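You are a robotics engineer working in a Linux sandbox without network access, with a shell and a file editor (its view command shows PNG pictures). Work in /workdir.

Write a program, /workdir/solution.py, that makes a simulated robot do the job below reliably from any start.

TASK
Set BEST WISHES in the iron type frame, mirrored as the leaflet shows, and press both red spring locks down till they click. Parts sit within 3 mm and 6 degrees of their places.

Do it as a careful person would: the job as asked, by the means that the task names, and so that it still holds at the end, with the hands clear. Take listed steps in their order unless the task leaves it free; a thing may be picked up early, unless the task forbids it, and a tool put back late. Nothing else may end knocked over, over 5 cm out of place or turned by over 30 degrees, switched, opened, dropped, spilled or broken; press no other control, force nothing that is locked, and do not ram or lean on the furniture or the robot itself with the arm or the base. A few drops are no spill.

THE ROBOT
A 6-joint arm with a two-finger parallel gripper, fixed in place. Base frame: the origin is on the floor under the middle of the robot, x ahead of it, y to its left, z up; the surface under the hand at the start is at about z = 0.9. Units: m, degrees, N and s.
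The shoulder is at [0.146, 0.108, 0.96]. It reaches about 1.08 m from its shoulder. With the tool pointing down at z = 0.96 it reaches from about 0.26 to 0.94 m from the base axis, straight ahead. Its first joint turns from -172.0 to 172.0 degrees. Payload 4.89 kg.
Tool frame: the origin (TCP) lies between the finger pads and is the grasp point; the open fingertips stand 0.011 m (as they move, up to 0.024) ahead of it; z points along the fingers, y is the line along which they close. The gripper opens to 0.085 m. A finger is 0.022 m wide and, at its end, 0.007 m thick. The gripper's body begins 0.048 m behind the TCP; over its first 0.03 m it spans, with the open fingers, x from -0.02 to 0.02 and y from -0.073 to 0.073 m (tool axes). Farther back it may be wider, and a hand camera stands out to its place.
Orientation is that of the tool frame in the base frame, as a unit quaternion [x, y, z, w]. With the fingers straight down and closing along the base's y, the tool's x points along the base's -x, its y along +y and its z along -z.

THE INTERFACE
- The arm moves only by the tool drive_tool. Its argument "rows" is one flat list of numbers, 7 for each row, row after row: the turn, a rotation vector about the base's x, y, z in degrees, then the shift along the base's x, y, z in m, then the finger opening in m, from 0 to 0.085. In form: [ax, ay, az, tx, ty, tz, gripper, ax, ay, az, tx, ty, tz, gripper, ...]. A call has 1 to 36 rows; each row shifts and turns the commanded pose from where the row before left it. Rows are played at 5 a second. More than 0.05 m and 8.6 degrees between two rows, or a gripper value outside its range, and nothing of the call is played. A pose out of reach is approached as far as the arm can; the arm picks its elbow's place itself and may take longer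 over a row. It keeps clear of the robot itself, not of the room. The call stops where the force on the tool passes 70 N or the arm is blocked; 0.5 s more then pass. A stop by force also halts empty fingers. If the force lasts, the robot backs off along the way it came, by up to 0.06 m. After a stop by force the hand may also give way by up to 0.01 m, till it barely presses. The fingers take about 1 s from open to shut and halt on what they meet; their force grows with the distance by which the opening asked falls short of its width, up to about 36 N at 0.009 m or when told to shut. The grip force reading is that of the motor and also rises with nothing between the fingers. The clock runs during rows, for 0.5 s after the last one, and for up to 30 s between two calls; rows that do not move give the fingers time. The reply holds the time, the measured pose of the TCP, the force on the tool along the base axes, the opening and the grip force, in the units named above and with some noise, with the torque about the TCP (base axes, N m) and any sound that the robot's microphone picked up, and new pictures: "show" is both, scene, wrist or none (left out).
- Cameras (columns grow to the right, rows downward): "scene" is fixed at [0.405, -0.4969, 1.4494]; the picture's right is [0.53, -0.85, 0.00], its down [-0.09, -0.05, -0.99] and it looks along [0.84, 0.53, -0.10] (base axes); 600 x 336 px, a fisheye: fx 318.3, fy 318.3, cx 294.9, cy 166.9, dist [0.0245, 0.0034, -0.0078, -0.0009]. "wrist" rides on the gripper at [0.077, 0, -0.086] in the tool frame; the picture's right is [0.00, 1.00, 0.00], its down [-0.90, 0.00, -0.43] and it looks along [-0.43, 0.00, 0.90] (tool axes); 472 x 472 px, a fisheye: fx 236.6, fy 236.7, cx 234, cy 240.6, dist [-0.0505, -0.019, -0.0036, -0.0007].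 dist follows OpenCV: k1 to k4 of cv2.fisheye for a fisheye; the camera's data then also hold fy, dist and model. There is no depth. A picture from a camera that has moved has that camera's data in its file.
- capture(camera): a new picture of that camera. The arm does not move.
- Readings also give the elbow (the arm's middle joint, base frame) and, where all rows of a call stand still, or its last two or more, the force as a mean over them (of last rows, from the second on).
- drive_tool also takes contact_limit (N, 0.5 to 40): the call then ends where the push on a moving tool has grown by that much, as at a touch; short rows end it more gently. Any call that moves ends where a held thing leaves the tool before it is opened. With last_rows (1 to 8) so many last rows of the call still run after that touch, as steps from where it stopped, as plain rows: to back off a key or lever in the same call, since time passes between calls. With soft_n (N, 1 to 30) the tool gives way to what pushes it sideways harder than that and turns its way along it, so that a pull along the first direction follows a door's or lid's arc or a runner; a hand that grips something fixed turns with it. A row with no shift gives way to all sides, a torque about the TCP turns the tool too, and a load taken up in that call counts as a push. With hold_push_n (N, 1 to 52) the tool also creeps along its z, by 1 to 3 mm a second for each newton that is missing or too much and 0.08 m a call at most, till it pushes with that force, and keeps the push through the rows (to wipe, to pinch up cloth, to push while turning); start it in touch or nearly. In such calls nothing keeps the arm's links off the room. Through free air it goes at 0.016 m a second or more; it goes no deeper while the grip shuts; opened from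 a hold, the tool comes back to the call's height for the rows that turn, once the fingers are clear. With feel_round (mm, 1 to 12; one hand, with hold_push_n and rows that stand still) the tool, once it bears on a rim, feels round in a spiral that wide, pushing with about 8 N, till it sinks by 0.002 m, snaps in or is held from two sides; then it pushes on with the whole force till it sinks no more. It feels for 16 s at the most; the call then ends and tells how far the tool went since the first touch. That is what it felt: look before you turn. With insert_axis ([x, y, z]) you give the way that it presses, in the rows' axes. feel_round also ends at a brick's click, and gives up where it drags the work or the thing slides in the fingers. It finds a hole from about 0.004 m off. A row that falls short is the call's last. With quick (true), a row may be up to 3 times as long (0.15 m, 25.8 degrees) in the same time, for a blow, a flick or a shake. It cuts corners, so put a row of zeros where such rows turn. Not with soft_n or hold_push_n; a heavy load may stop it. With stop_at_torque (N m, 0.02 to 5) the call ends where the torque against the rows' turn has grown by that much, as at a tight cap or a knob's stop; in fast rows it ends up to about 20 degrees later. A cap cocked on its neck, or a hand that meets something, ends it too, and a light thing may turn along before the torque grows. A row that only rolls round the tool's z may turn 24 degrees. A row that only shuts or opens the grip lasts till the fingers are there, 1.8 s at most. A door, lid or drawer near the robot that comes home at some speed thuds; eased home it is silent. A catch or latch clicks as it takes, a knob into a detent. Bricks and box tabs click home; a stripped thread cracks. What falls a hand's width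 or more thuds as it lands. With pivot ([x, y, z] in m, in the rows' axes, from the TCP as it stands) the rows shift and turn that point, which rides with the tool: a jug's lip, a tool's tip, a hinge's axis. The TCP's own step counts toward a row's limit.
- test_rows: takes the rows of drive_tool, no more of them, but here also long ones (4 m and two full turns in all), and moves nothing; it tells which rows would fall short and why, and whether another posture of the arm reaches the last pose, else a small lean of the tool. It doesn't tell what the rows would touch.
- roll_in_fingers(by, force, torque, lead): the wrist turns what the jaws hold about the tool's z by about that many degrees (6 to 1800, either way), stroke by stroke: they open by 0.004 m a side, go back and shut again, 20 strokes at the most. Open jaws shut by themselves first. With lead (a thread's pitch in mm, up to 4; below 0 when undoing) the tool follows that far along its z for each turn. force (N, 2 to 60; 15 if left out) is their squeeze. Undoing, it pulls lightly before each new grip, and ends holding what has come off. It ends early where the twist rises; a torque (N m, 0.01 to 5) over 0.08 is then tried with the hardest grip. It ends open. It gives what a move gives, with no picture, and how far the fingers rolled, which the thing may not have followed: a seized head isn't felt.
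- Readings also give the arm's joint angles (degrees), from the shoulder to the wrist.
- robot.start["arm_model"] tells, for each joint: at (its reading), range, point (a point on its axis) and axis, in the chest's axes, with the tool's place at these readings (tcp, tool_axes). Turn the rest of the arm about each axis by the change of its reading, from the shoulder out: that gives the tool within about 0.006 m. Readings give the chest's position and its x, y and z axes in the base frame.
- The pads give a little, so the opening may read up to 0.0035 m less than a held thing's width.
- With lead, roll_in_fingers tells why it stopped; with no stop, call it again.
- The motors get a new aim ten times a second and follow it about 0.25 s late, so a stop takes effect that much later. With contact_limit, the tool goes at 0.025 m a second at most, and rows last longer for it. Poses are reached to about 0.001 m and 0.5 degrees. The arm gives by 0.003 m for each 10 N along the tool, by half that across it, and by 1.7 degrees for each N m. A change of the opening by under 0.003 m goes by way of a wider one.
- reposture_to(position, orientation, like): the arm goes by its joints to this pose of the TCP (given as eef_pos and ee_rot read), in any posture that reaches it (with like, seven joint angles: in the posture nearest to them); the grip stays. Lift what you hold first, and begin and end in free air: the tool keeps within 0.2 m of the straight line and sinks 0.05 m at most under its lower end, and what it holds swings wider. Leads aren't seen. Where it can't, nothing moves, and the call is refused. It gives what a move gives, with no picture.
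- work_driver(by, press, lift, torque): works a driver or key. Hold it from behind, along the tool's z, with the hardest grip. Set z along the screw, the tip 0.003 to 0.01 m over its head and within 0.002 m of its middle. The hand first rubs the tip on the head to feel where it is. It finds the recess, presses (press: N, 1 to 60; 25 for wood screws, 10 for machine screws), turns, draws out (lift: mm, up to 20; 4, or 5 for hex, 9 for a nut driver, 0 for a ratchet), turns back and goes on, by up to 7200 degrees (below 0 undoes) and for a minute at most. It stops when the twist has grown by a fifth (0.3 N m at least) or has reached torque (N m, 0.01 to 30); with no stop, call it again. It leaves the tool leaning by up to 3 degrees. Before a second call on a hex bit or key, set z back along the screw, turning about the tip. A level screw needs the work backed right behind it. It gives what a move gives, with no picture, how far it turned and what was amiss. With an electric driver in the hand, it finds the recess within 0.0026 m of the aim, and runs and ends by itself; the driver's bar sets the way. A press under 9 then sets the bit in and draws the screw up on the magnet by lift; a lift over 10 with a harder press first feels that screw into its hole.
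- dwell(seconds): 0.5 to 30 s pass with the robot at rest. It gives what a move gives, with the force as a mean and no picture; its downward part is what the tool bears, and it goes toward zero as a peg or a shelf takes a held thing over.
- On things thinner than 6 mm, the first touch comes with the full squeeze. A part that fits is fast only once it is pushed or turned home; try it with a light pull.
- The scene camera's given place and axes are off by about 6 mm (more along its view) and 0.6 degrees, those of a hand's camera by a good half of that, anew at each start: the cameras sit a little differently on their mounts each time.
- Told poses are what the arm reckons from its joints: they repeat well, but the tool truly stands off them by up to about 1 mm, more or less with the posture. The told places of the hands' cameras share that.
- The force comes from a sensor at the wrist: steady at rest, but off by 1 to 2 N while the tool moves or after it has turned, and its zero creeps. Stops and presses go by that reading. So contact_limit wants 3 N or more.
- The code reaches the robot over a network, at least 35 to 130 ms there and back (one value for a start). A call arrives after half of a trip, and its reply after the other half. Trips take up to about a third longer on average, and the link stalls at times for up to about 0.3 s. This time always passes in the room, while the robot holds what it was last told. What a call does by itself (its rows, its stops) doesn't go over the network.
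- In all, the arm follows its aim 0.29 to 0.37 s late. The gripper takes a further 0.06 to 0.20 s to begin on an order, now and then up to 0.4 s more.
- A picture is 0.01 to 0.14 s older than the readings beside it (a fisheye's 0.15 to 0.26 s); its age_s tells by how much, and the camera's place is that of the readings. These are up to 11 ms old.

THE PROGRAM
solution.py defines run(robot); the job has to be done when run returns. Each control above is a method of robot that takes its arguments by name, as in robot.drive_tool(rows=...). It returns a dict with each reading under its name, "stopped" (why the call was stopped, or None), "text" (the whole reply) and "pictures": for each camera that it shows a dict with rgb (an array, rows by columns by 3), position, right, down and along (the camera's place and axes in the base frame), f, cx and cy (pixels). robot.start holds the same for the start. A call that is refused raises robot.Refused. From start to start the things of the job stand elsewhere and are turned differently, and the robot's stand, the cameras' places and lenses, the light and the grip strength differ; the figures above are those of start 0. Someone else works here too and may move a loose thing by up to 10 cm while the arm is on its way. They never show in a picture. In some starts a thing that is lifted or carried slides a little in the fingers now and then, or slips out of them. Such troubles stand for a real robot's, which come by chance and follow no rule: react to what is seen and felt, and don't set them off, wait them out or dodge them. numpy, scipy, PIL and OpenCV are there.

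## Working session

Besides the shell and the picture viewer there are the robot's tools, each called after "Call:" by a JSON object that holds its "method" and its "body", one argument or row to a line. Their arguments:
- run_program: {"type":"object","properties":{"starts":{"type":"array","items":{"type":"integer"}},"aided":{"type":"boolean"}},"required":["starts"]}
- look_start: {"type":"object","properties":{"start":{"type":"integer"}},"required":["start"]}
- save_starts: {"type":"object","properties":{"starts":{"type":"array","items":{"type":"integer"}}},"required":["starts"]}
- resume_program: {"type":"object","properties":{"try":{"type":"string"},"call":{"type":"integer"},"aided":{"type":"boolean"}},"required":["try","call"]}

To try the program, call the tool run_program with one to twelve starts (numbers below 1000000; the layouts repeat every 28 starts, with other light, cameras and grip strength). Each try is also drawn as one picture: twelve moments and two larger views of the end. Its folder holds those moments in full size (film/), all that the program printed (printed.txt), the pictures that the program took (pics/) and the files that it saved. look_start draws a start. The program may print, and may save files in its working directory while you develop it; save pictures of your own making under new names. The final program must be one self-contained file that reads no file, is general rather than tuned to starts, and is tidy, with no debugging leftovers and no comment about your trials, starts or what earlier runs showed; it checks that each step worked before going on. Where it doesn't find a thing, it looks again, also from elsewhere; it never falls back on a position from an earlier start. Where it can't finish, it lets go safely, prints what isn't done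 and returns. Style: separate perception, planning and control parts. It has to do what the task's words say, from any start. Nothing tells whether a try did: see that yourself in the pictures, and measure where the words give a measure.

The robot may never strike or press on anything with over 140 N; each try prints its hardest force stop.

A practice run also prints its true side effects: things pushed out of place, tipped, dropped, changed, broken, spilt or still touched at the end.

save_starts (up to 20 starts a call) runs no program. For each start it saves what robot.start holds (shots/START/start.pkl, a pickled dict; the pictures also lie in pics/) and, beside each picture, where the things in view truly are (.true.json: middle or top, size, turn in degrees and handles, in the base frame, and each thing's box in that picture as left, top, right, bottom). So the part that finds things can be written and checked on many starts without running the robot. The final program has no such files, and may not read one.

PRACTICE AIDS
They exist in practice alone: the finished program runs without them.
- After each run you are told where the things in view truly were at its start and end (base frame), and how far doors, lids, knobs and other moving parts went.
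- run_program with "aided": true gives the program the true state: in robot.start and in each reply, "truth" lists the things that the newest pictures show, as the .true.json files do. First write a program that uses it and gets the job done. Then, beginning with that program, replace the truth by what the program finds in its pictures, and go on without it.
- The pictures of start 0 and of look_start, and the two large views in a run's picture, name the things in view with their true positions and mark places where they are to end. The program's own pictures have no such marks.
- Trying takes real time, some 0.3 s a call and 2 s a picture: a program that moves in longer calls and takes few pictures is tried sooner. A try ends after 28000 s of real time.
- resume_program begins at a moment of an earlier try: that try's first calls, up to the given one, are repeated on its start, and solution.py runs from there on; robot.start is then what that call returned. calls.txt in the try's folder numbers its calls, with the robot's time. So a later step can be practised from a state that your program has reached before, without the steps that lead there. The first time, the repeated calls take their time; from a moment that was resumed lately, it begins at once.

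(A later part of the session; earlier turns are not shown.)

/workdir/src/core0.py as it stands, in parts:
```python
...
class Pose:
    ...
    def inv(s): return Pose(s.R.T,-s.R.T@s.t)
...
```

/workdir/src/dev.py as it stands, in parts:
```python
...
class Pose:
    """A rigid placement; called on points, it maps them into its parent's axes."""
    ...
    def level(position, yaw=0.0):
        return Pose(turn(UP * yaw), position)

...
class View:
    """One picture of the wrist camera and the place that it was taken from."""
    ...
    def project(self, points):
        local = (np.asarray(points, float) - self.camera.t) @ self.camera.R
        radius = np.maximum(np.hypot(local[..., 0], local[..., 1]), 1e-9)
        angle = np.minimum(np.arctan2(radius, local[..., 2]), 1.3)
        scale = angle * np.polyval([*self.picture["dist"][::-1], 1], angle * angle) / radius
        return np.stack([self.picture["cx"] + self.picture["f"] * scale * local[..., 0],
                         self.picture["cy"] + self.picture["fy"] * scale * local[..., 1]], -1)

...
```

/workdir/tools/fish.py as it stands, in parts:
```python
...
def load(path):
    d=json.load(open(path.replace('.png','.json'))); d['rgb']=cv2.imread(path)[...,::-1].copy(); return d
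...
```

View /workdir/v/a.png

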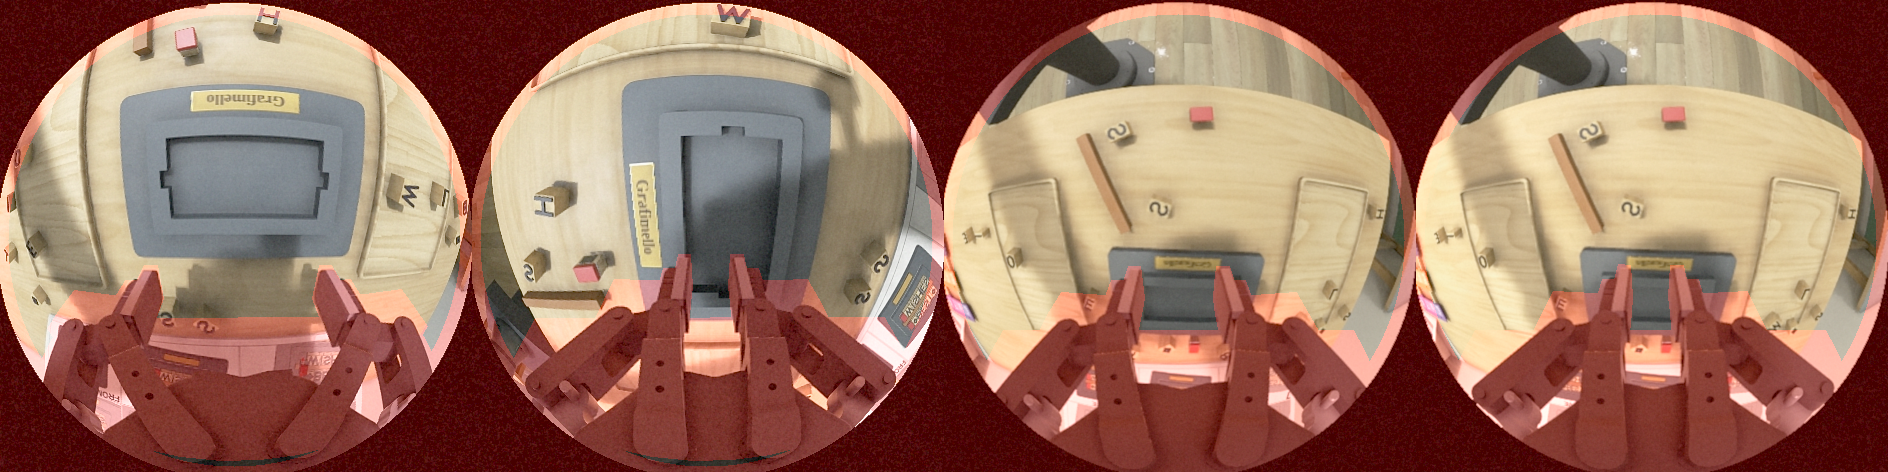

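```bash
cd /workdir; ls -la . src tools runs v; cat src/0_head.py src/a_geometry.py src/b_view.py
```

```text
.:
total 44
drwxr-xr-x  9 agent agent 4096 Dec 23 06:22 .
drwxr-xr-x 22 root  root  4096 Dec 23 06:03 ..
drwxr-xr-x  2 agent agent 4096 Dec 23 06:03 pics
drwxr-xr-x 10 agent agent 4096 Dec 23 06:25 runs
drwxr-xr-x 22 agent agent 4096 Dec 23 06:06 shots
-rw-r--r--  1 agent agent 4852 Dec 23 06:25 solution.py
drwxr-xr-x  2 agent agent 4096 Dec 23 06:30 src
drwxr-xr-x  3 agent agent 4096 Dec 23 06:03 start0
drwxr-xr-x  2 agent agent 4096 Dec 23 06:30 tools
drwxr-xr-x  2 agent agent 4096 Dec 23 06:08 v

runs:
total 40
drwxr-xr-x 10 agent agent 4096 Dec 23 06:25 .
drwxr-xr-x  9 agent agent 4096 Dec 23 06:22 ..
drwxr-xr-x  3 agent agent 4096 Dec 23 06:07 002_start1
drwxr-xr-x  4 agent agent 4096 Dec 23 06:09 003_start18
drwxr-xr-x  4 agent agent 4096 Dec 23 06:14 004_start18
drwxr-xr-x  4 agent agent 4096 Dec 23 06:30 005_start0
drwxr-xr-x  4 agent agent 4096 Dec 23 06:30 005_start1
drwxr-xr-x  4 agent agent 4096 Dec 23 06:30 005_start12
drwxr-xr-x  4 agent agent 4096 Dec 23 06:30 005_start6
drwxr-xr-x  4 agent agent 4096 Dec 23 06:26 006_start18

src:
total 52
drwxr-xr-x 2 agent agent  4096 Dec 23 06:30 .
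drwxr-xr-x 9 agent agent  4096 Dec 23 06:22 ..
-rw-r--r-- 1 agent agent   325 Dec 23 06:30 0_head.py
-rw-r--r-- 1 agent agent  1818 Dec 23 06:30 a_geometry.py
-rw-r--r-- 1 agent agent  5770 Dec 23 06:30 b_view.py
-rw-r--r-- 1 agent agent  4486 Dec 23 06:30 c_frame.py
-rw-r--r-- 1 agent agent  3769 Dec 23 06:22 core0.py
-rw-r--r-- 1 agent agent 12399 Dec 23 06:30 dev.py

tools:
total 44
drwxr-xr-x 2 agent agent 4096 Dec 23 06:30 .
drwxr-xr-x 9 agent agent 4096 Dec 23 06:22 ..
-rw-r--r-- 1 agent agent 1385 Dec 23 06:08 base.py
-rw-r--r-- 1 agent agent 3680 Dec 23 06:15 bundle.py
-rw-r--r-- 1 agent agent 1271 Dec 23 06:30 cal.py
-rw-r--r-- 1 agent agent 2253 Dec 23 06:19 ff.py
-rw-r--r-- 1 agent agent 1371 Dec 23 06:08 fish.py
-rw-r--r-- 1 agent agent 1362 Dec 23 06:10 leaf.py
-rw-r--r-- 1 agent agent  829 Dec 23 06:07 mont.py
-rw-r--r-- 1 agent agent 1023 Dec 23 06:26 steps.py
-rw-r--r-- 1 agent agent  515 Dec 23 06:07 truths.py

v:
total 13840
drwxr-xr-x 2 agent agent    4096 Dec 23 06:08 .
drwxr-xr-x 9 agent agent    4096 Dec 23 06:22 ..
-rw-r--r-- 1 agent agent 1446297 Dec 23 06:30 a.png
-rw-r--r-- 1 agent agent 3456004 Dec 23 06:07 s0.png
-rw-r--r-- 1 agent agent 2592039 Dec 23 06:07 s12.png
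-rw-r--r-- 1 agent agent 3998219 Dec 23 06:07 w0.png
-rw-r--r-- 1 agent agent 2658711 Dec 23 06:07 w12.png
import cv2
import numpy as np
from scipy import ndimage
from scipy.optimize import least_squares
from scipy.spatial.transform import Rotation

PLATE = (90.0, 65.0, 13.0)      # half length, half width and height of the frame's plate
POCKET = (51.0, 27.8)           # half length and half width
NOTCH = (56.4, 6.3)
RIM = 23.0
# ----------------------------------------------------------------------------
# Geometry. Lengths are in millimetres and angles in degrees throughout.
# ----------------------------------------------------------------------------

UP = np.array([0.0, 0.0, 1.0])


def turn(vector):
    """The rotation matrix of a rotation vector."""
    return cv2.Rodrigues(np.radians(np.asarray(vector, float)))[0]


def turn_vector(matrix):
    return Rotation.from_matrix(matrix).as_rotvec(degrees=True)


def wrap(angle):
    return (angle + 180.0) % 360.0 - 180.0


def bearing(vector):
    return float(np.degrees(np.arctan2(vector[1], vector[0])))


def unit(vectors):
    return vectors / np.maximum(np.linalg.norm(vectors, axis=-1, keepdims=True), 1e-9)


def lattice(*axes):
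    """All combinations of the given coordinates, as rows."""
    return np.stack(np.meshgrid(*axes, indexing="ij"), -1).reshape(-1, len(axes)).astype(float)


class Pose:
    """A rigid placement; called on points, it maps them into its parent's axes."""

    def __init__(self, rotation=None, position=(0, 0, 0)):
        self.R = np.eye(3) if rotation is None else np.array(rotation, float)
        self.t = np.array(position, float)

    @staticmethod
    def level(position, yaw=0.0):
        return Pose(turn(UP * yaw), position)

    def __mul__(self, other):
        return Pose(self.R @ other.R, self(other.t))

    def __call__(self, points):
        return np.asarray(points, float) @ self.R.T + self.t

    def inverse(self):
        return Pose(self.R.T, -self.R.T @ self.t)

    def moved(self, shift, spin=(0, 0, 0)):
        """Shifted along the parent's axes, and turned about them where it stands."""
        return Pose(turn(spin) @ self.R, self.t + shift)

    @property
    def yaw(self):
        return bearing(self.R[:, 0])
# ----------------------------------------------------------------------------
# Perception
# ----------------------------------------------------------------------------

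def tool_pose(reply):
    return Pose(Rotation.from_quat(reply["ee_rot"]).as_matrix(), 1000 * np.array(reply["eef_pos"]))


class View:
    """One picture of the wrist camera and the place that it was taken from."""

    def __init__(self, reply, mount=None):
        self.picture = picture = reply["pictures"]["wrist"]
        self.tool = tool_pose(reply)
        self.opening = 1000 * reply["grip_width"]
        self.told_axes = np.array([picture[k] for k in ("right", "down", "along")], float).T
        self.rgb = np.asarray(picture["rgb"], np.float32)
        self.maps = {}
        told_offset = (1000 * np.array(picture["position"]) - self.tool.t) @ self.told_axes
        self.remount(np.r_[told_offset, 0, 0, 0] if mount is None else mount)

    def remount(self, mount):
        """Set the camera's offset from the TCP and its twist against its told axes."""
        self.mount = mount
        self.camera = Pose(self.told_axes, self.tool.t) * Pose(turn(mount[3:]), mount[:3])

    def project(self, points):
        local = (np.asarray(points, float) - self.camera.t) @ self.camera.R
        radius = np.maximum(np.hypot(local[..., 0], local[..., 1]), 1e-9)
        angle = np.minimum(np.arctan2(radius, local[..., 2]), 1.3)
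        scale = angle * np.polyval([*self.picture["dist"][::-1], 1], angle * angle) / radius
        return np.stack([self.picture["cx"] + self.picture["f"] * scale * local[..., 0],
                         self.picture["cy"] + self.picture["fy"] * scale * local[..., 1]], -1)

    def feature(self, name):
        if name not in self.maps:
            red, green, blue = np.moveaxis(self.rgb + 4, 2, 0)
            self.maps[name] = np.ascontiguousarray({
                "light": lambda: (red + green) / 2,
                "wood": lambda: red - blue,
                "warmth": lambda: np.log(red / blue),
                "red": lambda: red - green,
                "redness": lambda: np.log(red / green),
                "clear": self.unmasked}[name](), np.float32)
        return self.maps[name]

    def unmasked(self):
        """1 where the picture shows the room, 0 on the hand and outside the lens's circle."""
        mask = np.zeros(self.rgb.shape[:2], np.uint8)
        centre = int(self.picture["cx"]), int(self.picture["cy"])
        cv2.circle(mask, centre, min(mask.shape) // 2 - 10, 1, -1)
        for low, high in hand_boxes(self.opening)[:-2]:
            pixels = self.project(self.tool(box_points(low, high, 15)))
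            cv2.fillConvexPoly(mask, cv2.convexHull(np.round(pixels).astype(np.int32)), 0)
        return mask

    def at_pixels(self, name, pixels):
        flat = pixels.reshape(-1, pixels.shape[-2], 2).astype(np.float32)
        method = cv2.INTER_NEAREST if name == "clear" else cv2.INTER_CUBIC
        return cv2.remap(self.feature(name), flat, None, method).reshape(pixels.shape[:-1])

    def sample(self, name, points):
        return self.at_pixels(name, self.project(points))

    def shows(self, points):
        return self.sample("clear", np.atleast_2d(points)) > 0.5

    def edges(self, name, points, along, outward, reach, sign=1):
        """Seek, across each modelled edge point, the steepest outward rise of a feature.

        Gives the pixels found, the picture's normals there and the slopes."""
        pixels = self.project(points)
        tangent = unit(self.project(points + 0.1 * along) - pixels)
        normal = tangent[:, ::-1] * [1, -1]
        normal *= np.sign(((self.project(points + 0.1 * outward) - pixels) * normal).sum(1))[:, None]
        steps = np.arange(-reach - 2, reach + 2.01, 0.25)
        line = pixels[:, None] + steps[:, None] * normal[:, None]
        profile = np.mean([self.at_pixels(name, line + side * tangent[:, None])
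                           for side in (-1.5, -0.5, 0.5, 1.5)], 0)
        slope = 4 * sign * ndimage.gaussian_filter1d(profile, 2.5, axis=1, order=1, mode="nearest")
        peak = 8 + slope[:, 8:-8].argmax(1)
        before, top, after = (slope[np.arange(len(peak)), peak + k] for k in (-1, 0, 1))
        bend = np.minimum(before - 2 * top + after, -1e-6)
        offset = steps[peak] + 0.25 * np.clip(0.5 * (before - after) / bend, -1, 1)
        found = pixels + offset[:, None] * normal
        valid = (top >= before) & (top >= after) & (self.at_pixels("clear", found) > 0.5)
        return found, normal, np.where(valid, top, 0)


def hand_boxes(opening):
    """Boxes (low and high corner, tool axes) that hold the fingers, the body and the camera."""
    half, tip = opening / 2, fingertip_reach(opening)
    boxes = []
    for side in (-1, 1):
        for width, inner, outer, back, front in ((11, half, half + 7, 14, 0),
                                                 (11, half, half + 13, 36, 14),
                                                 (19, half + 4, half + 30, 62, 36)):
            ys = sorted((side * inner, side * outer))
            boxes.append(((-width, ys[0], tip - back), (width, ys[1], tip - front)))
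    boxes.append(((-20, -66, -78), (20, 66, -44)))
    boxes.append(((-57, -45, -300), (44, 45, -78)))
    boxes.append(((44, -20, -130), (100, 20, -84)))
    return boxes


def fingertip_reach(opening):
    """How far the fingertips stand ahead of the TCP."""
    return float(np.interp(opening, (0, 20, 40, 60, 85), (23.7, 23.4, 21.7, 18.2, 11.0)))


def box_points(low, high, spacing):
    """Points spread over the faces of a box."""
    points = lattice(*(np.linspace(a, b, 2 + int((b - a) / spacing)) for a, b in zip(low, high)))
    return points[(np.isclose(points, low) | np.isclose(points, high)).any(1)]
```

```bash
cd /workdir; cat src/c_frame.py; cat src/core0.py; cat tools/cal.py
```

```text
def rim_points(half_x, half_y, z, margin, spacing=4.0):
    """Points on a level rectangle's sides, with their directions along and outward."""
    points, outward = [], []
    for side in (-1, 1):
        for x in np.linspace(margin - half_x, half_x - margin, max(2, int(2 * half_x / spacing))):
            points.append((x, side * half_y, z))
            outward.append((0, side, 0))
        for y in np.linspace(margin - half_y, half_y - margin, max(2, int(2 * half_y / spacing))):
            points.append((side * half_x, y, z))
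            outward.append((side, 0, 0))
    outward = np.array(outward, float)
    return np.array(points, float), np.cross(outward, UP), outward


def search_frame(view, table):
    """The frame's rough pose from its cold plate and brass label on warm wood, and a score."""
    cell, origin = 4.0, np.r_[view.camera.t[:2], table + PLATE[2]]
    steps = cell * np.arange(-125, 126)
    points = (origin + lattice(steps, steps, [0])).reshape(len(steps), len(steps), 3)
    warmth = np.clip(view.sample("warmth", points), -0.2, 0.7)
    warmth[~view.shows(points)] = 0.3
    best = (-1.0, None)
    window = lattice(cell * np.arange(-35, 36), cell * np.arange(-35, 36), [0])
    for yaw in range(0, 360, 5):
        x, y, _ = np.moveaxis((window @ turn(UP * yaw)).reshape(71, 71, 3), 2, 0)
        inside = ((abs(x) < PLATE[0] + 20) & (abs(y) < PLATE[1] + 20)).astype(np.float32)
        warm = (abs(x) > PLATE[0]) | (abs(y) > PLATE[1]) | ((abs(x) < 36) & (abs(y + 53.5) < 7.5))
        pattern = (warm - (warm * inside).sum() / inside.sum()) * inside
        pattern = (pattern / np.linalg.norm(pattern)).astype(np.float32)
        spread = (cv2.filter2D(warmth * warmth, -1, inside)
                  - cv2.filter2D(warmth, -1, inside) ** 2 / inside.sum())
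        score = cv2.filter2D(warmth, -1, pattern) / np.sqrt(np.maximum(spread, 0.01 * inside.sum()))
        peak = np.unravel_index(score.argmax(), score.shape)
        if score[peak] > best[0]:
            best = (float(score[peak]), Pose.level(np.r_[points[peak][:2], table], yaw))
    return best[1], best[0]


def frame_edges(view, frame, reach, empty):
    """The plate's outline, and the rim of the pocket if that is empty, as found in a view."""
    eye = frame.inverse()(view.camera.t)
    points, along, outward = rim_points(*PLATE, margin=12)
    points[((eye - points) * outward).sum(1) > 0, 2] = 0
    sets = [("wood", points, along, outward)]
    if empty:
        points, along, outward = rim_points(*POCKET, RIM, margin=3)
        use = (((eye - points) * outward).sum(1) < -12) & (abs(points[:, 1]) > NOTCH[1] + 2)
        sets.append(("light", points[use], along[use], outward[use]))
    found = []
    for name, points, along, outward in sets:
        pixels, normals, slopes = view.edges(
            name, frame(points), along @ frame.R.T, outward @ frame.R.T, reach)
        found.append(np.c_[points, pixels, normals][slopes > 4])
    return np.vstack(found)


def edge_errors(view, pose, edges):
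    return ((view.project(pose(edges[:, :3])) - edges[:, 3:5]) * edges[:, 5:7]).sum(1)


def fit_frame(view, frame, reaches=(8, 3, 2)):
    """Refine the frame's pose in one view; None if its outline isn't there."""
    for reach in reaches:
        edges = frame_edges(view, frame, reach, empty=False)
        if len(edges) < 40:
            return None
        fit = least_squares(
            lambda p: np.r_[edge_errors(view, frame.moved(p[:3], UP * p[3]), edges), 0.03 * p],
            np.zeros(4), loss="cauchy", f_scale=max(0.4, reach / 6))
        frame = frame.moved(fit.x[:3], UP * fit.x[3])
    return frame if np.mean(abs(fit.fun) < 0.7) > 0.6 else None


def calibrate(views, frame):
    """Fit the camera's mount and the empty frame's place to views from several sides."""
    mount = views[0].mount
    for reach in (10, 4, 2):
        edges = [frame_edges(view, frame, reach, empty=reach < 10) for view in views]

        def errors(p):
            placed = frame.moved(np.r_[p[6:8], 0], UP * p[8])
            for view in views:
                view.remount(mount + p[:6])
            return np.concatenate([edge_errors(v, placed, e) for v, e in zip(views, edges)] + [0.02 * p])

        fit = least_squares(errors, np.zeros(9), loss="cauchy", f_scale=max(0.4, reach / 6))
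        residual = float(np.median(abs(errors(fit.x))))
        mount, frame = mount + fit.x[:6], frame.moved(np.r_[fit.x[6:8], 0], UP * fit.x[8])
    return mount, frame, residual
import numpy as np, cv2, pickle
from scipy.spatial.transform import Rotation
from scipy.optimize import least_squares
MM=0.001; TABLE=0.9
def turn(axis,deg): return Rotation.from_euler(axis,deg,degrees=True).as_matrix()
def wrap(a): return (a+180)%360-180
class Pose:
    def __init__(s,R=np.eye(3),t=(0,0,0)): s.R=np.array(R,float); s.t=np.array(t,float)
    def __mul__(s,o): return Pose(s.R@o.R,s.R@o.t+s.t)
    def __call__(s,P): return np.asarray(P,float)@s.R.T+s.t
    def inv(s): return Pose(s.R.T,-s.R.T@s.t)
    def moved(s,d): return Pose(s.R,s.t+d)
def hand_R(heading,lean=0): return turn('z',heading)@turn('y',180-lean)
class Kin:
    def __init__(s,start):
        m=start['arm_model']; use=[i for i,a in enumerate(m['axis']) if np.linalg.norm(a)>0.5]
        ch=np.array(start['chest position'])
        s.axis=np.array(m['axis'])[use]; s.axis/=np.linalg.norm(s.axis,axis=1)[:,None]; s.point=np.array(m['point'])[use]+ch; s.at=np.array(m['at'])[use]; s.range=np.array(m['range'])[use]
        s.tool=Pose(Rotation.from_quat(start['ee_rot']).as_matrix(),np.array(m['tcp'])+ch)
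    def fk(s,q):
        T=Pose(); A=[];P=[]
        for a,p,d in zip(s.axis,s.point,np.radians(q-s.at)):
            A.append(T.R@a);P.append(T(p)); R=cv2.Rodrigues(a*d)[0]; T=T*Pose(R,p-R@p)
        T=T*s.tool; A=np.array(A)
        return T,np.hstack([np.cross(A,T.t-np.array(P)),A]).T
    def ik(s,pose):
        q=s.at.copy(); q[0]+=wrap(np.degrees(np.arctan2(pose.t[1],pose.t[0])-np.arctan2(s.tool.t[1],s.tool.t[0])))
        q[5]=wrap(q[0]-heading(pose.R))
        for _ in range(40):
            T,J=s.fk(q); e=np.r_[pose.t-T.t,cv2.Rodrigues(pose.R@T.R.T)[0].ravel()]
            if np.abs(e).max()<2e-4:
                q[5]=wrap(q[5])
                return q if np.all((q>s.range[:,0]+[5,5,14,5,5,5])&(q<s.range[:,1]-5)) else None
            d=np.degrees(np.linalg.solve(J.T@J+1e-5*np.eye(6),J.T@e)); q+=d*min(1,20/np.abs(d).max())
        return None
def heading(R): return np.degrees(np.arctan2(-R[0,1],R[1,1]))
class Arm:
    def __init__(s,robot): s.robot=robot; s.reply=robot.start; s.g=0.085; s.kin=Kin(robot.start); s.log=[]
    @property
    def pose(s): return Pose(Rotation.from_quat(s.reply['ee_rot']).as_matrix(),s.reply['eef_pos'])
    def unw(s,p):
        b=np.degrees(np.arctan2(p.t[1],p.t[0]-0.06)-np.arcsin(0.134/np.hypot(p.t[1],p.t[0]-0.06))); return b+wrap(heading(p.R)-b)
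    def rows(s,a,b,step):
        ha,hb=s.unw(a),s.unw(b); ra=turn('z',-ha)@a.R; rv=Rotation.from_matrix(turn('z',-hb)@b.R@ra.T).as_rotvec(degrees=True)
        n=max(1,int(np.ceil(max(np.linalg.norm(b.t-a.t)/step,(abs(hb-ha)+np.linalg.norm(rv))/8))))
        Rs=[turn('z',ha+(hb-ha)*k/n)@Rotation.from_rotvec(rv*k/n,degrees=True).as_matrix()@ra for k in range(n+1)]
        return [[*Rotation.from_matrix(Rs[k+1]@Rs[k].T).as_rotvec(degrees=True),*((b.t-a.t)/n),s.g] for k in range(n)]
    def play(s,rows,show=None,tag=None,**kw):
        while rows:
            a=dict(kw)
            if len(rows)<=36 and show: a['show']=show
            s.reply=s.robot.drive_tool(rows=[float(x) for r in rows[:36] for x in r],**a); rows=rows[36:]
            if s.reply['stopped']: print('stopped',s.reply['stopped']); break
        s.log.append(dict(s.reply,tag=tag)); return s.reply
    def go(s,*poses,step=0.04,hold=0,g=None,**kw):
        if g is not None: s.g=g
        rows=[]; a=s.pose
        for b in poses: rows+=s.rows(a,b,step); a=b
        return s.play(rows+[[0]*6+[s.g]]*hold,**kw)
    def rel(s,d,n=1,hold=0,rv=(0,0,0),g=None,**kw):
        if g is not None: s.g=g
        return s.play([[*(np.array(rv)/n),*(np.array(d)/n),s.g]]*n+[[0]*6+[s.g]]*hold,**kw)
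CAM=np.array([0.077,0,-0.086])
def cam_pose(c,h,lean=0):
    R=hand_R(h,lean); return Pose(R,np.array(c)-R@CAM)
import sys; sys.path.insert(0,'src')
from dev import *
import pickle,time
np.set_printoptions(suppress=True,linewidth=200,precision=2,floatmode='fixed')
for s in (0,1,6,12):
    D=pickle.load(open(f'runs/005_start{s}/log.pkl','rb')); L=D['log']
    m0=View(D['start']).mount
    t=time.time(); F,sc=search_frame(View(L[0],m0),900.); t1=time.time()
    V=[View(l,m0) for l in L if l['tag']=='calib']
    F=fit_frame(V[0],F,(20,8,3)); F.t[2]=900
    m,G,r=calibrate(V,F); print(s,sc,round(t1-t,1),round(time.time()-t1,1),m-m0,G.t,G.yaw,r)
    S=[View(l,m) for l in L if l['tag']=='survey']
    m2,G2,r=calibrate(V+S[3:6]+[S[1],S[7]],G); print('   ',m2-m0,G2.t,G2.yaw,r)
    for l in L:
        if l['tag'] in('calib','step'):
            f=fit_frame(View(l,m2),G2); print('      ',l['tag'],G2.inverse()(f.t),'%.2f'%f.yaw)
    pickle.dump((m2,G2.t,G2.yaw),open(f'runs/005_start{s}/cal.pkl','wb'))
ims=[]
for l in (L[1],L[-3]):
    v=View(l,m2); im=v.rgb.copy()**.6*9; im[v.feature('clear')<.5,0]+=70; ims.append(im[...,::-1])
for l in pickle.load(open('runs/004_start18/log.pkl','rb'))[24:29:2]:
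    v=View(l,m0); im=v.rgb.copy()**.6*9; im[v.feature('clear')<.5,0]+=70; ims.append(im[...,::-1])
cv2.imwrite('v/a.png',np.clip(np.hstack(ims),0,255).astype(np.uint8)[:,:-472])
```

```bash
cd /workdir; cat > tools/gl.py <<'E'
import sys; sys.path.insert(0,'src')
from dev import *
import pickle
np.set_printoptions(suppress=True,linewidth=200,precision=2,floatmode='fixed')
rows=[]
for s in (0,1,6,12):
    D=pickle.load(open(f'runs/005_start{s}/log.pkl','rb')); L=D['log']
    m,Ft,Fy=pickle.load(open(f'runs/005_start{s}/cal.pkl','rb'))
    ims=[]
    for l in L:
        if isinstance(l['tag'],tuple):
            th=l['tag'][1]
            if s==0: print(th)
            v=View(l,m)
            ims.append((th,v))
    pickle.dump([(th) for th,v in ims],open(f'/tmp/th{s}.pkl','wb'))
    print(s,len(ims),[ (th['name'],np.round(v.camera.t[2])) for th,v in ims])
E
python tools/gl.py
```

```text
{'name': 'spacing bar', 'centre': [0.636, -0.085, 0.907], 'size': [0.112, 0.012, 0.015], 'yaw': -144.0, 'tilt': 0, 'foot_top_z': [0.9, 0.915]}
{'name': 'letter t block', 'centre': [0.829, -0.213, 0.912], 'size': [0.014, 0.021, 0.023], 'yaw': 101.0, 'tilt': 0, 'foot_top_z': [0.9, 0.923]}
{'name': 'letter s block', 'centre': [0.877, -0.18, 0.912], 'size': [0.014, 0.021, 0.023], 'yaw': 128.0, 'tilt': 0, 'foot_top_z': [0.9, 0.923]}
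{'name': 'letter e block', 'centre': [0.536, -0.377, 0.912], 'size': [0.013, 0.021, 0.023], 'yaw': 140.0, 'tilt': 0, 'foot_top_z': [0.9, 0.923]}
{'name': 'letter b block', 'centre': [0.728, -0.002, 0.912], 'size': [0.015, 0.021, 0.023], 'yaw': 77.0, 'tilt': 0, 'foot_top_z': [0.9, 0.923]}
{'name': 'letter e block', 'centre': [0.559, -0.357, 0.906], 'size': [0.013, 0.021, 0.023], 'yaw': -140.0, 'tilt': 90, 'foot_top_z': [0.9, 0.913]}
{'name': 'letter s block', 'centre': [0.441, -0.169, 0.912], 'size': [0.014, 0.021, 0.023], 'yaw': -171.0, 'tilt': 0, 'foot_top_z': [0.9, 0.923]}
{'name': 'letter i block', 'centre': [0.697, -0.361, 0.912], 'size': [0.008, 0.021, 0.023], 'yaw': -32.0, 'tilt': 0, 'foot_top_z': [0.9, 0.923]}
{'name': 'letter w block', 'centre': [0.79, 0.147, 0.912], 'size': [0.022, 0.021, 0.023], 'yaw': -140.0, 'tilt': 0, 'foot_top_z': [0.9, 0.923]}
{'name': 'spring lock', 'centre': [0.76, 0.107, 0.91], 'size': [0.014, 0.021, 0.021], 'yaw': -55.0, 'tilt': 0, 'foot_top_z': [0.9, 0.921]}
{'name': 'spring lock', 'centre': [0.804, -0.258, 0.91], 'size': [0.014, 0.021, 0.021], 'yaw': 115.0, 'tilt': 0, 'foot_top_z': [0.9, 0.921]}
{'name': 'diamond block', 'centre': [0.482, -0.361, 0.912], 'size': [0.015, 0.021, 0.023], 'yaw': 60.0, 'tilt': 0, 'foot_top_z': [0.9, 0.923]}
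{'name': 'letter o block', 'centre': [0.549, -0.244, 0.916], 'size': [0.016, 0.021, 0.023], 'yaw': -148.0, 'tilt': 0, 'foot_top_z': [0.904, 0.927]}
0 13 [('spacing bar', np.float64(1040.0)), ('letter t block', np.float64(1040.0)), ('letter s block', np.float64(1040.0)), ('letter e block', np.float64(1040.0)), ('letter b block', np.float64(1040.0)), ('letter e block', np.float64(1040.0)), ('letter s block', np.float64(1040.0)), ('letter i block', np.float64(1039.0)), ('letter w block', np.float64(1041.0)), ('spring lock', np.float64(1040.0)), ('spring lock', np.float64(1040.0)), ('diamond block', np.float64(1040.0)), ('letter o block', np.float64(1039.0))]
1 17 [('spacing bar', np.float64(1046.0)), ('diamond block', np.float64(1046.0)), ('letter t block', np.float64(1047.0)), ('letter s block', np.float64(1046.0)), ('letter e block', np.float64(1047.0)), ('letter b block', np.float64(1047.0)), ('diamond block', np.float64(1047.0)), ('letter s block', np.float64(1047.0)), ('letter e block', np.float64(1045.0)), ('letter h block', np.float64(1047.0)), ('letter s block', np.float64(1046.0)), ('letter i block', np.float64(1047.0)), ('letter w block', np.float64(1047.0)), ('spring lock', np.float64(1046.0)), ('spring lock', np.float64(1047.0)), ('letter l block', np.float64(1047.0)), ('letter o block', np.float64(1047.0))]
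6 16 [('spacing bar', np.float64(1044.0)), ('diamond block', np.float64(1045.0)), ('letter t block', np.float64(1045.0)), ('letter s block', np.float64(1044.0)), ('letter e block', np.float64(1045.0)), ('letter h block', np.float64(1044.0)), ('letter i block', np.float64(1044.0)), ('letter w block', np.float64(1044.0)), ('spring lock', np.float64(1044.0)), ('spring lock', np.float64(1044.0)), ('letter l block', np.float64(1044.0)), ('letter b block', np.float64(1044.0)), ('diamond block', np.float64(1045.0)), ('letter e block', np.float64(1044.0)), ('letter s block', np.float64(1044.0)), ('letter o block', np.float64(1044.0))]
12 14 [('spacing bar', np.float64(1048.0)), ('letter t block', np.float64(1047.0)), ('letter s block', np.float64(1047.0)), ('letter e block', np.float64(1047.0)), ('diamond block', np.float64(1047.0)), ('letter s block', np.float64(1047.0)), ('letter e block', np.float64(1048.0)), ('letter h block', np.float64(1047.0)), ('letter s block', np.float64(1048.0)), ('letter i block', np.float64(1047.0)), ('letter w block', np.float64(1047.0)), ('spring lock', np.float64(1048.0)), ('spring lock', np.float64(1046.0)), ('letter o block', np.float64(1048.0))]
```

```bash
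cd /workdir; cat > tools/gl.py <<'E'
import sys; sys.path.insert(0,'src')
from dev import *
import pickle
np.set_printoptions(suppress=True,linewidth=200,precision=2,floatmode='fixed')
P={}
r=0.2
xs=np.arange(-16,16.01,r); ys=xs[::-1]
G=np.stack([*np.meshgrid(xs,ys),np.zeros((len(ys),len(xs)))],-1)
for s in (0,1,6,12):
    D=pickle.load(open(f'runs/005_start{s}/log.pkl','rb')); L=D['log']
    m,Ft,Fy=pickle.load(open(f'runs/005_start{s}/cal.pkl','rb'))
    for l in L:
        if isinstance(l['tag'],tuple):
            th=l['tag'][1]
            if th['tilt']>10: continue
            v=View(l,m)
            c=1000*np.array(th['centre']); top=c[2]+500*th['size'][2]
            T=Pose.level((c[0],c[1],top),th['yaw'])
            im=cv2.remap(v.rgb,v.project(T(G)).astype(np.float32),None,cv2.INTER_CUBIC)
            P.setdefault(th['name'],[]).append(im)
names=[n for n in P if 'bar' not in n]
cols=[]
for n in names:
    ims=P[n][:6]; ims=ims+[ims[0]*0]*(6-len(ims))
    cols.append(np.vstack(ims))
print(names)
pickle.dump(P,open('/tmp/P.pkl','wb'))
cv2.imwrite('v/a.png',np.clip(np.hstack(cols)*1.2,0,255).astype(np.uint8)[...,::-1])
E
python tools/gl.py
```

```text
['letter t block', 'letter s block', 'letter e block', 'letter b block', 'letter i block', 'letter w block', 'spring lock', 'diamond block', 'letter o block', 'letter h block', 'letter l block']
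```

View /workdir/v/a.png

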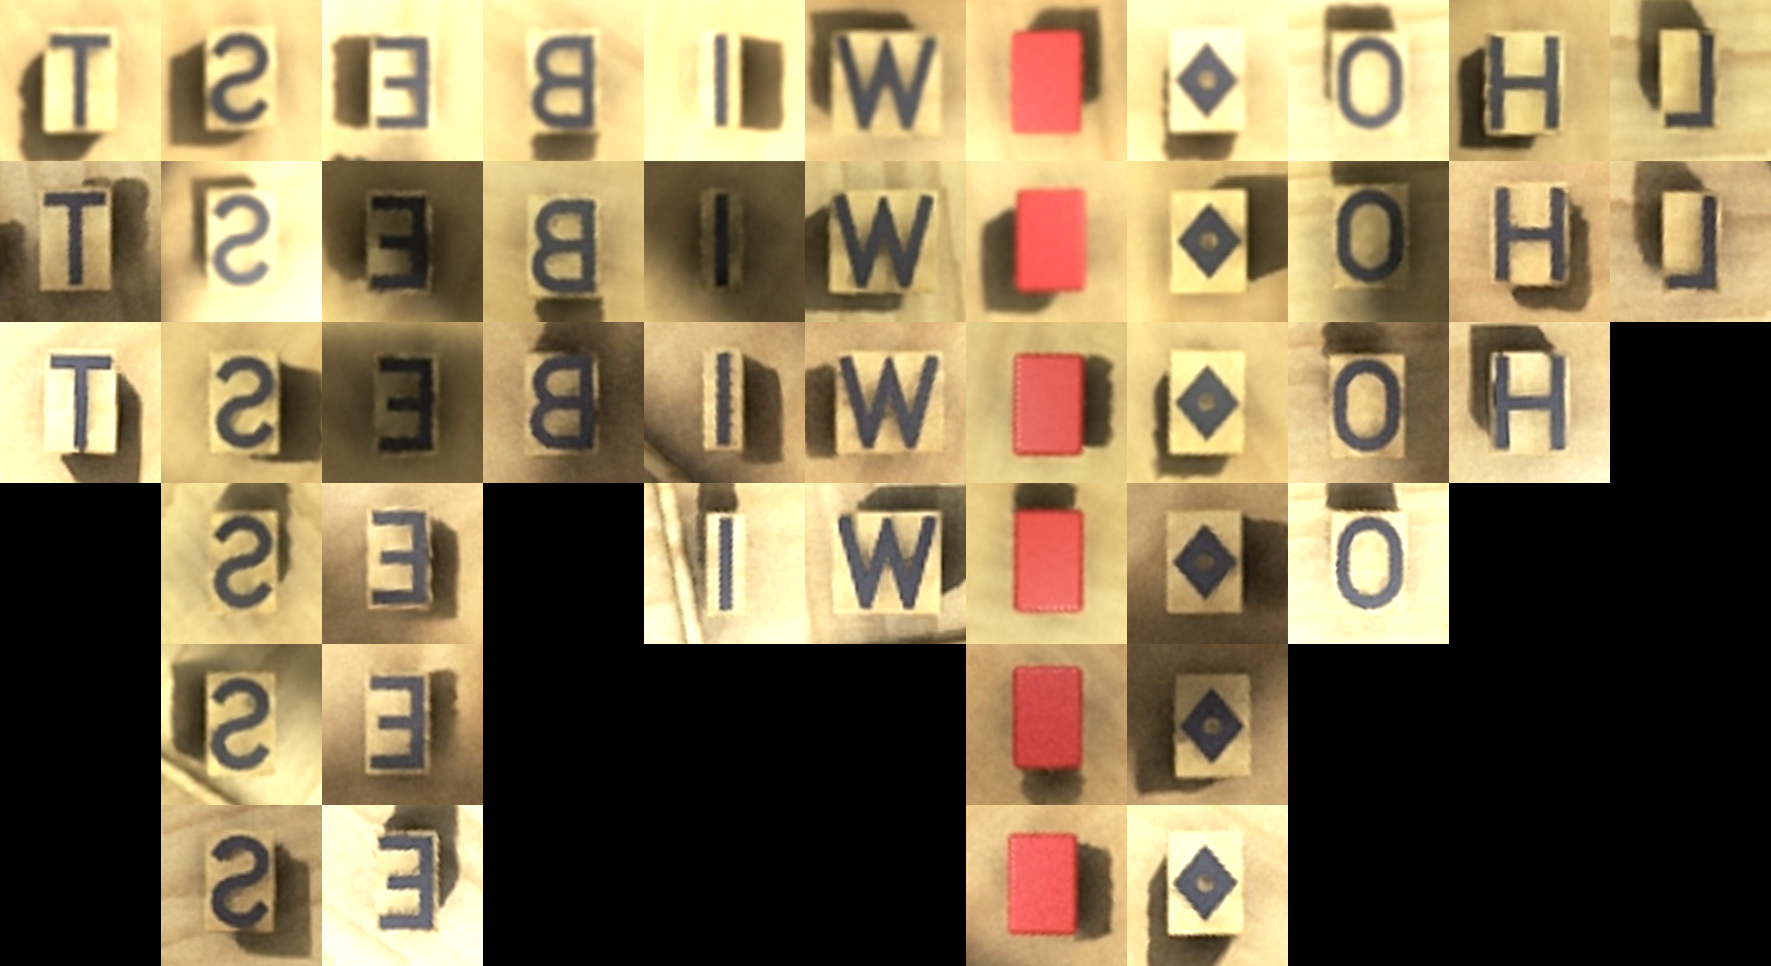

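```bash
cd /workdir; cat > tools/gl2.py <<'E'
import pickle,cv2,numpy as np
P=pickle.load(open('/tmp/P.pkl','rb'))
out=[];A={}
for n,ims in P.items():
    if 'bar' in n: continue
    fs=[]
    for im in ims:
        f=np.log((im[...,0].clip(0)+4)/(im[...,2].clip(0)+4)) 
        l=np.log(im.clip(0)[...,:2].mean(2)+4)
        if 'lock' in n: f=-np.log((im[...,0].clip(0)+4)/(im[...,1].clip(0)+4)); l=f
        fs.append((f.astype(np.float32),l.astype(np.float32)))
    ref=np.mean([f for f,l in fs],0)
    for it in range(3):
        al=[];sh=[];al2=[]
        for f,l in fs:
            W=np.eye(2,3,dtype=np.float32)
            try: cc,W=cv2.findTransformECC(ref,f,W,cv2.MOTION_EUCLIDEAN,(3,100,1e-5),None,5)
            except Exception as e: print('fail',n)
            sh.append(W)
        Wm=np.mean(sh,0); Wm=np.vstack([Wm,[0,0,1]])
        for (f,l),W in zip(fs,sh):
            W=(np.vstack([W,[0,0,1]])@np.linalg.inv(Wm))[:2]
            g=lambda x:cv2.warpAffine(x,W,x.shape[::-1],flags=cv2.INTER_CUBIC|cv2.WARP_INVERSE_MAP,borderMode=cv2.BORDER_REPLICATE)
            al.append(g(f)); x=g(l); c=x[30:130,50:110]; lo,hi=np.percentile(c,[10,90]); al2.append((x-lo)/(hi-lo))
        ref=np.mean(al,0).astype(np.float32); ref2=np.mean(al2,0)
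    A[n]=(ref,ref2)
    print(n,len(ims))
    x=cv2.resize(np.clip(ref2*200+20,0,255)[15:146,15:146],None,fx=3,fy=3,interpolation=cv2.INTER_CUBIC)
    x=cv2.cvtColor(np.clip(x,0,255).astype(np.uint8),cv2.COLOR_GRAY2BGR)
    for k in range(-12,13,2):
        p=int(round((65+k*5+.5)*3-.5)); col=(0,0,255) if k==0 else (255,160,0) if k%10==0 else (0,140,0)
        o=x.copy(); cv2.line(o,(p,0),(p,400),col,1); cv2.line(o,(0,p),(400,p),col,1); x=cv2.addWeighted(x,.7,o,.3,0)
    out.append(x)
out.append(out[0]*0)
pickle.dump(A,open('/tmp/A.pkl','wb'))
cv2.imwrite('v/a.png',np.vstack([np.hstack(out[i:i+4]) for i in (0,4,8)]))
E
python tools/gl2.py
```

```text
letter t block 3
letter s block 10
letter e block 7
letter b block 3
letter i block 4
letter w block 4
spring lock 8
diamond block 6
letter o block 4
letter h block 3
letter l block 2
```

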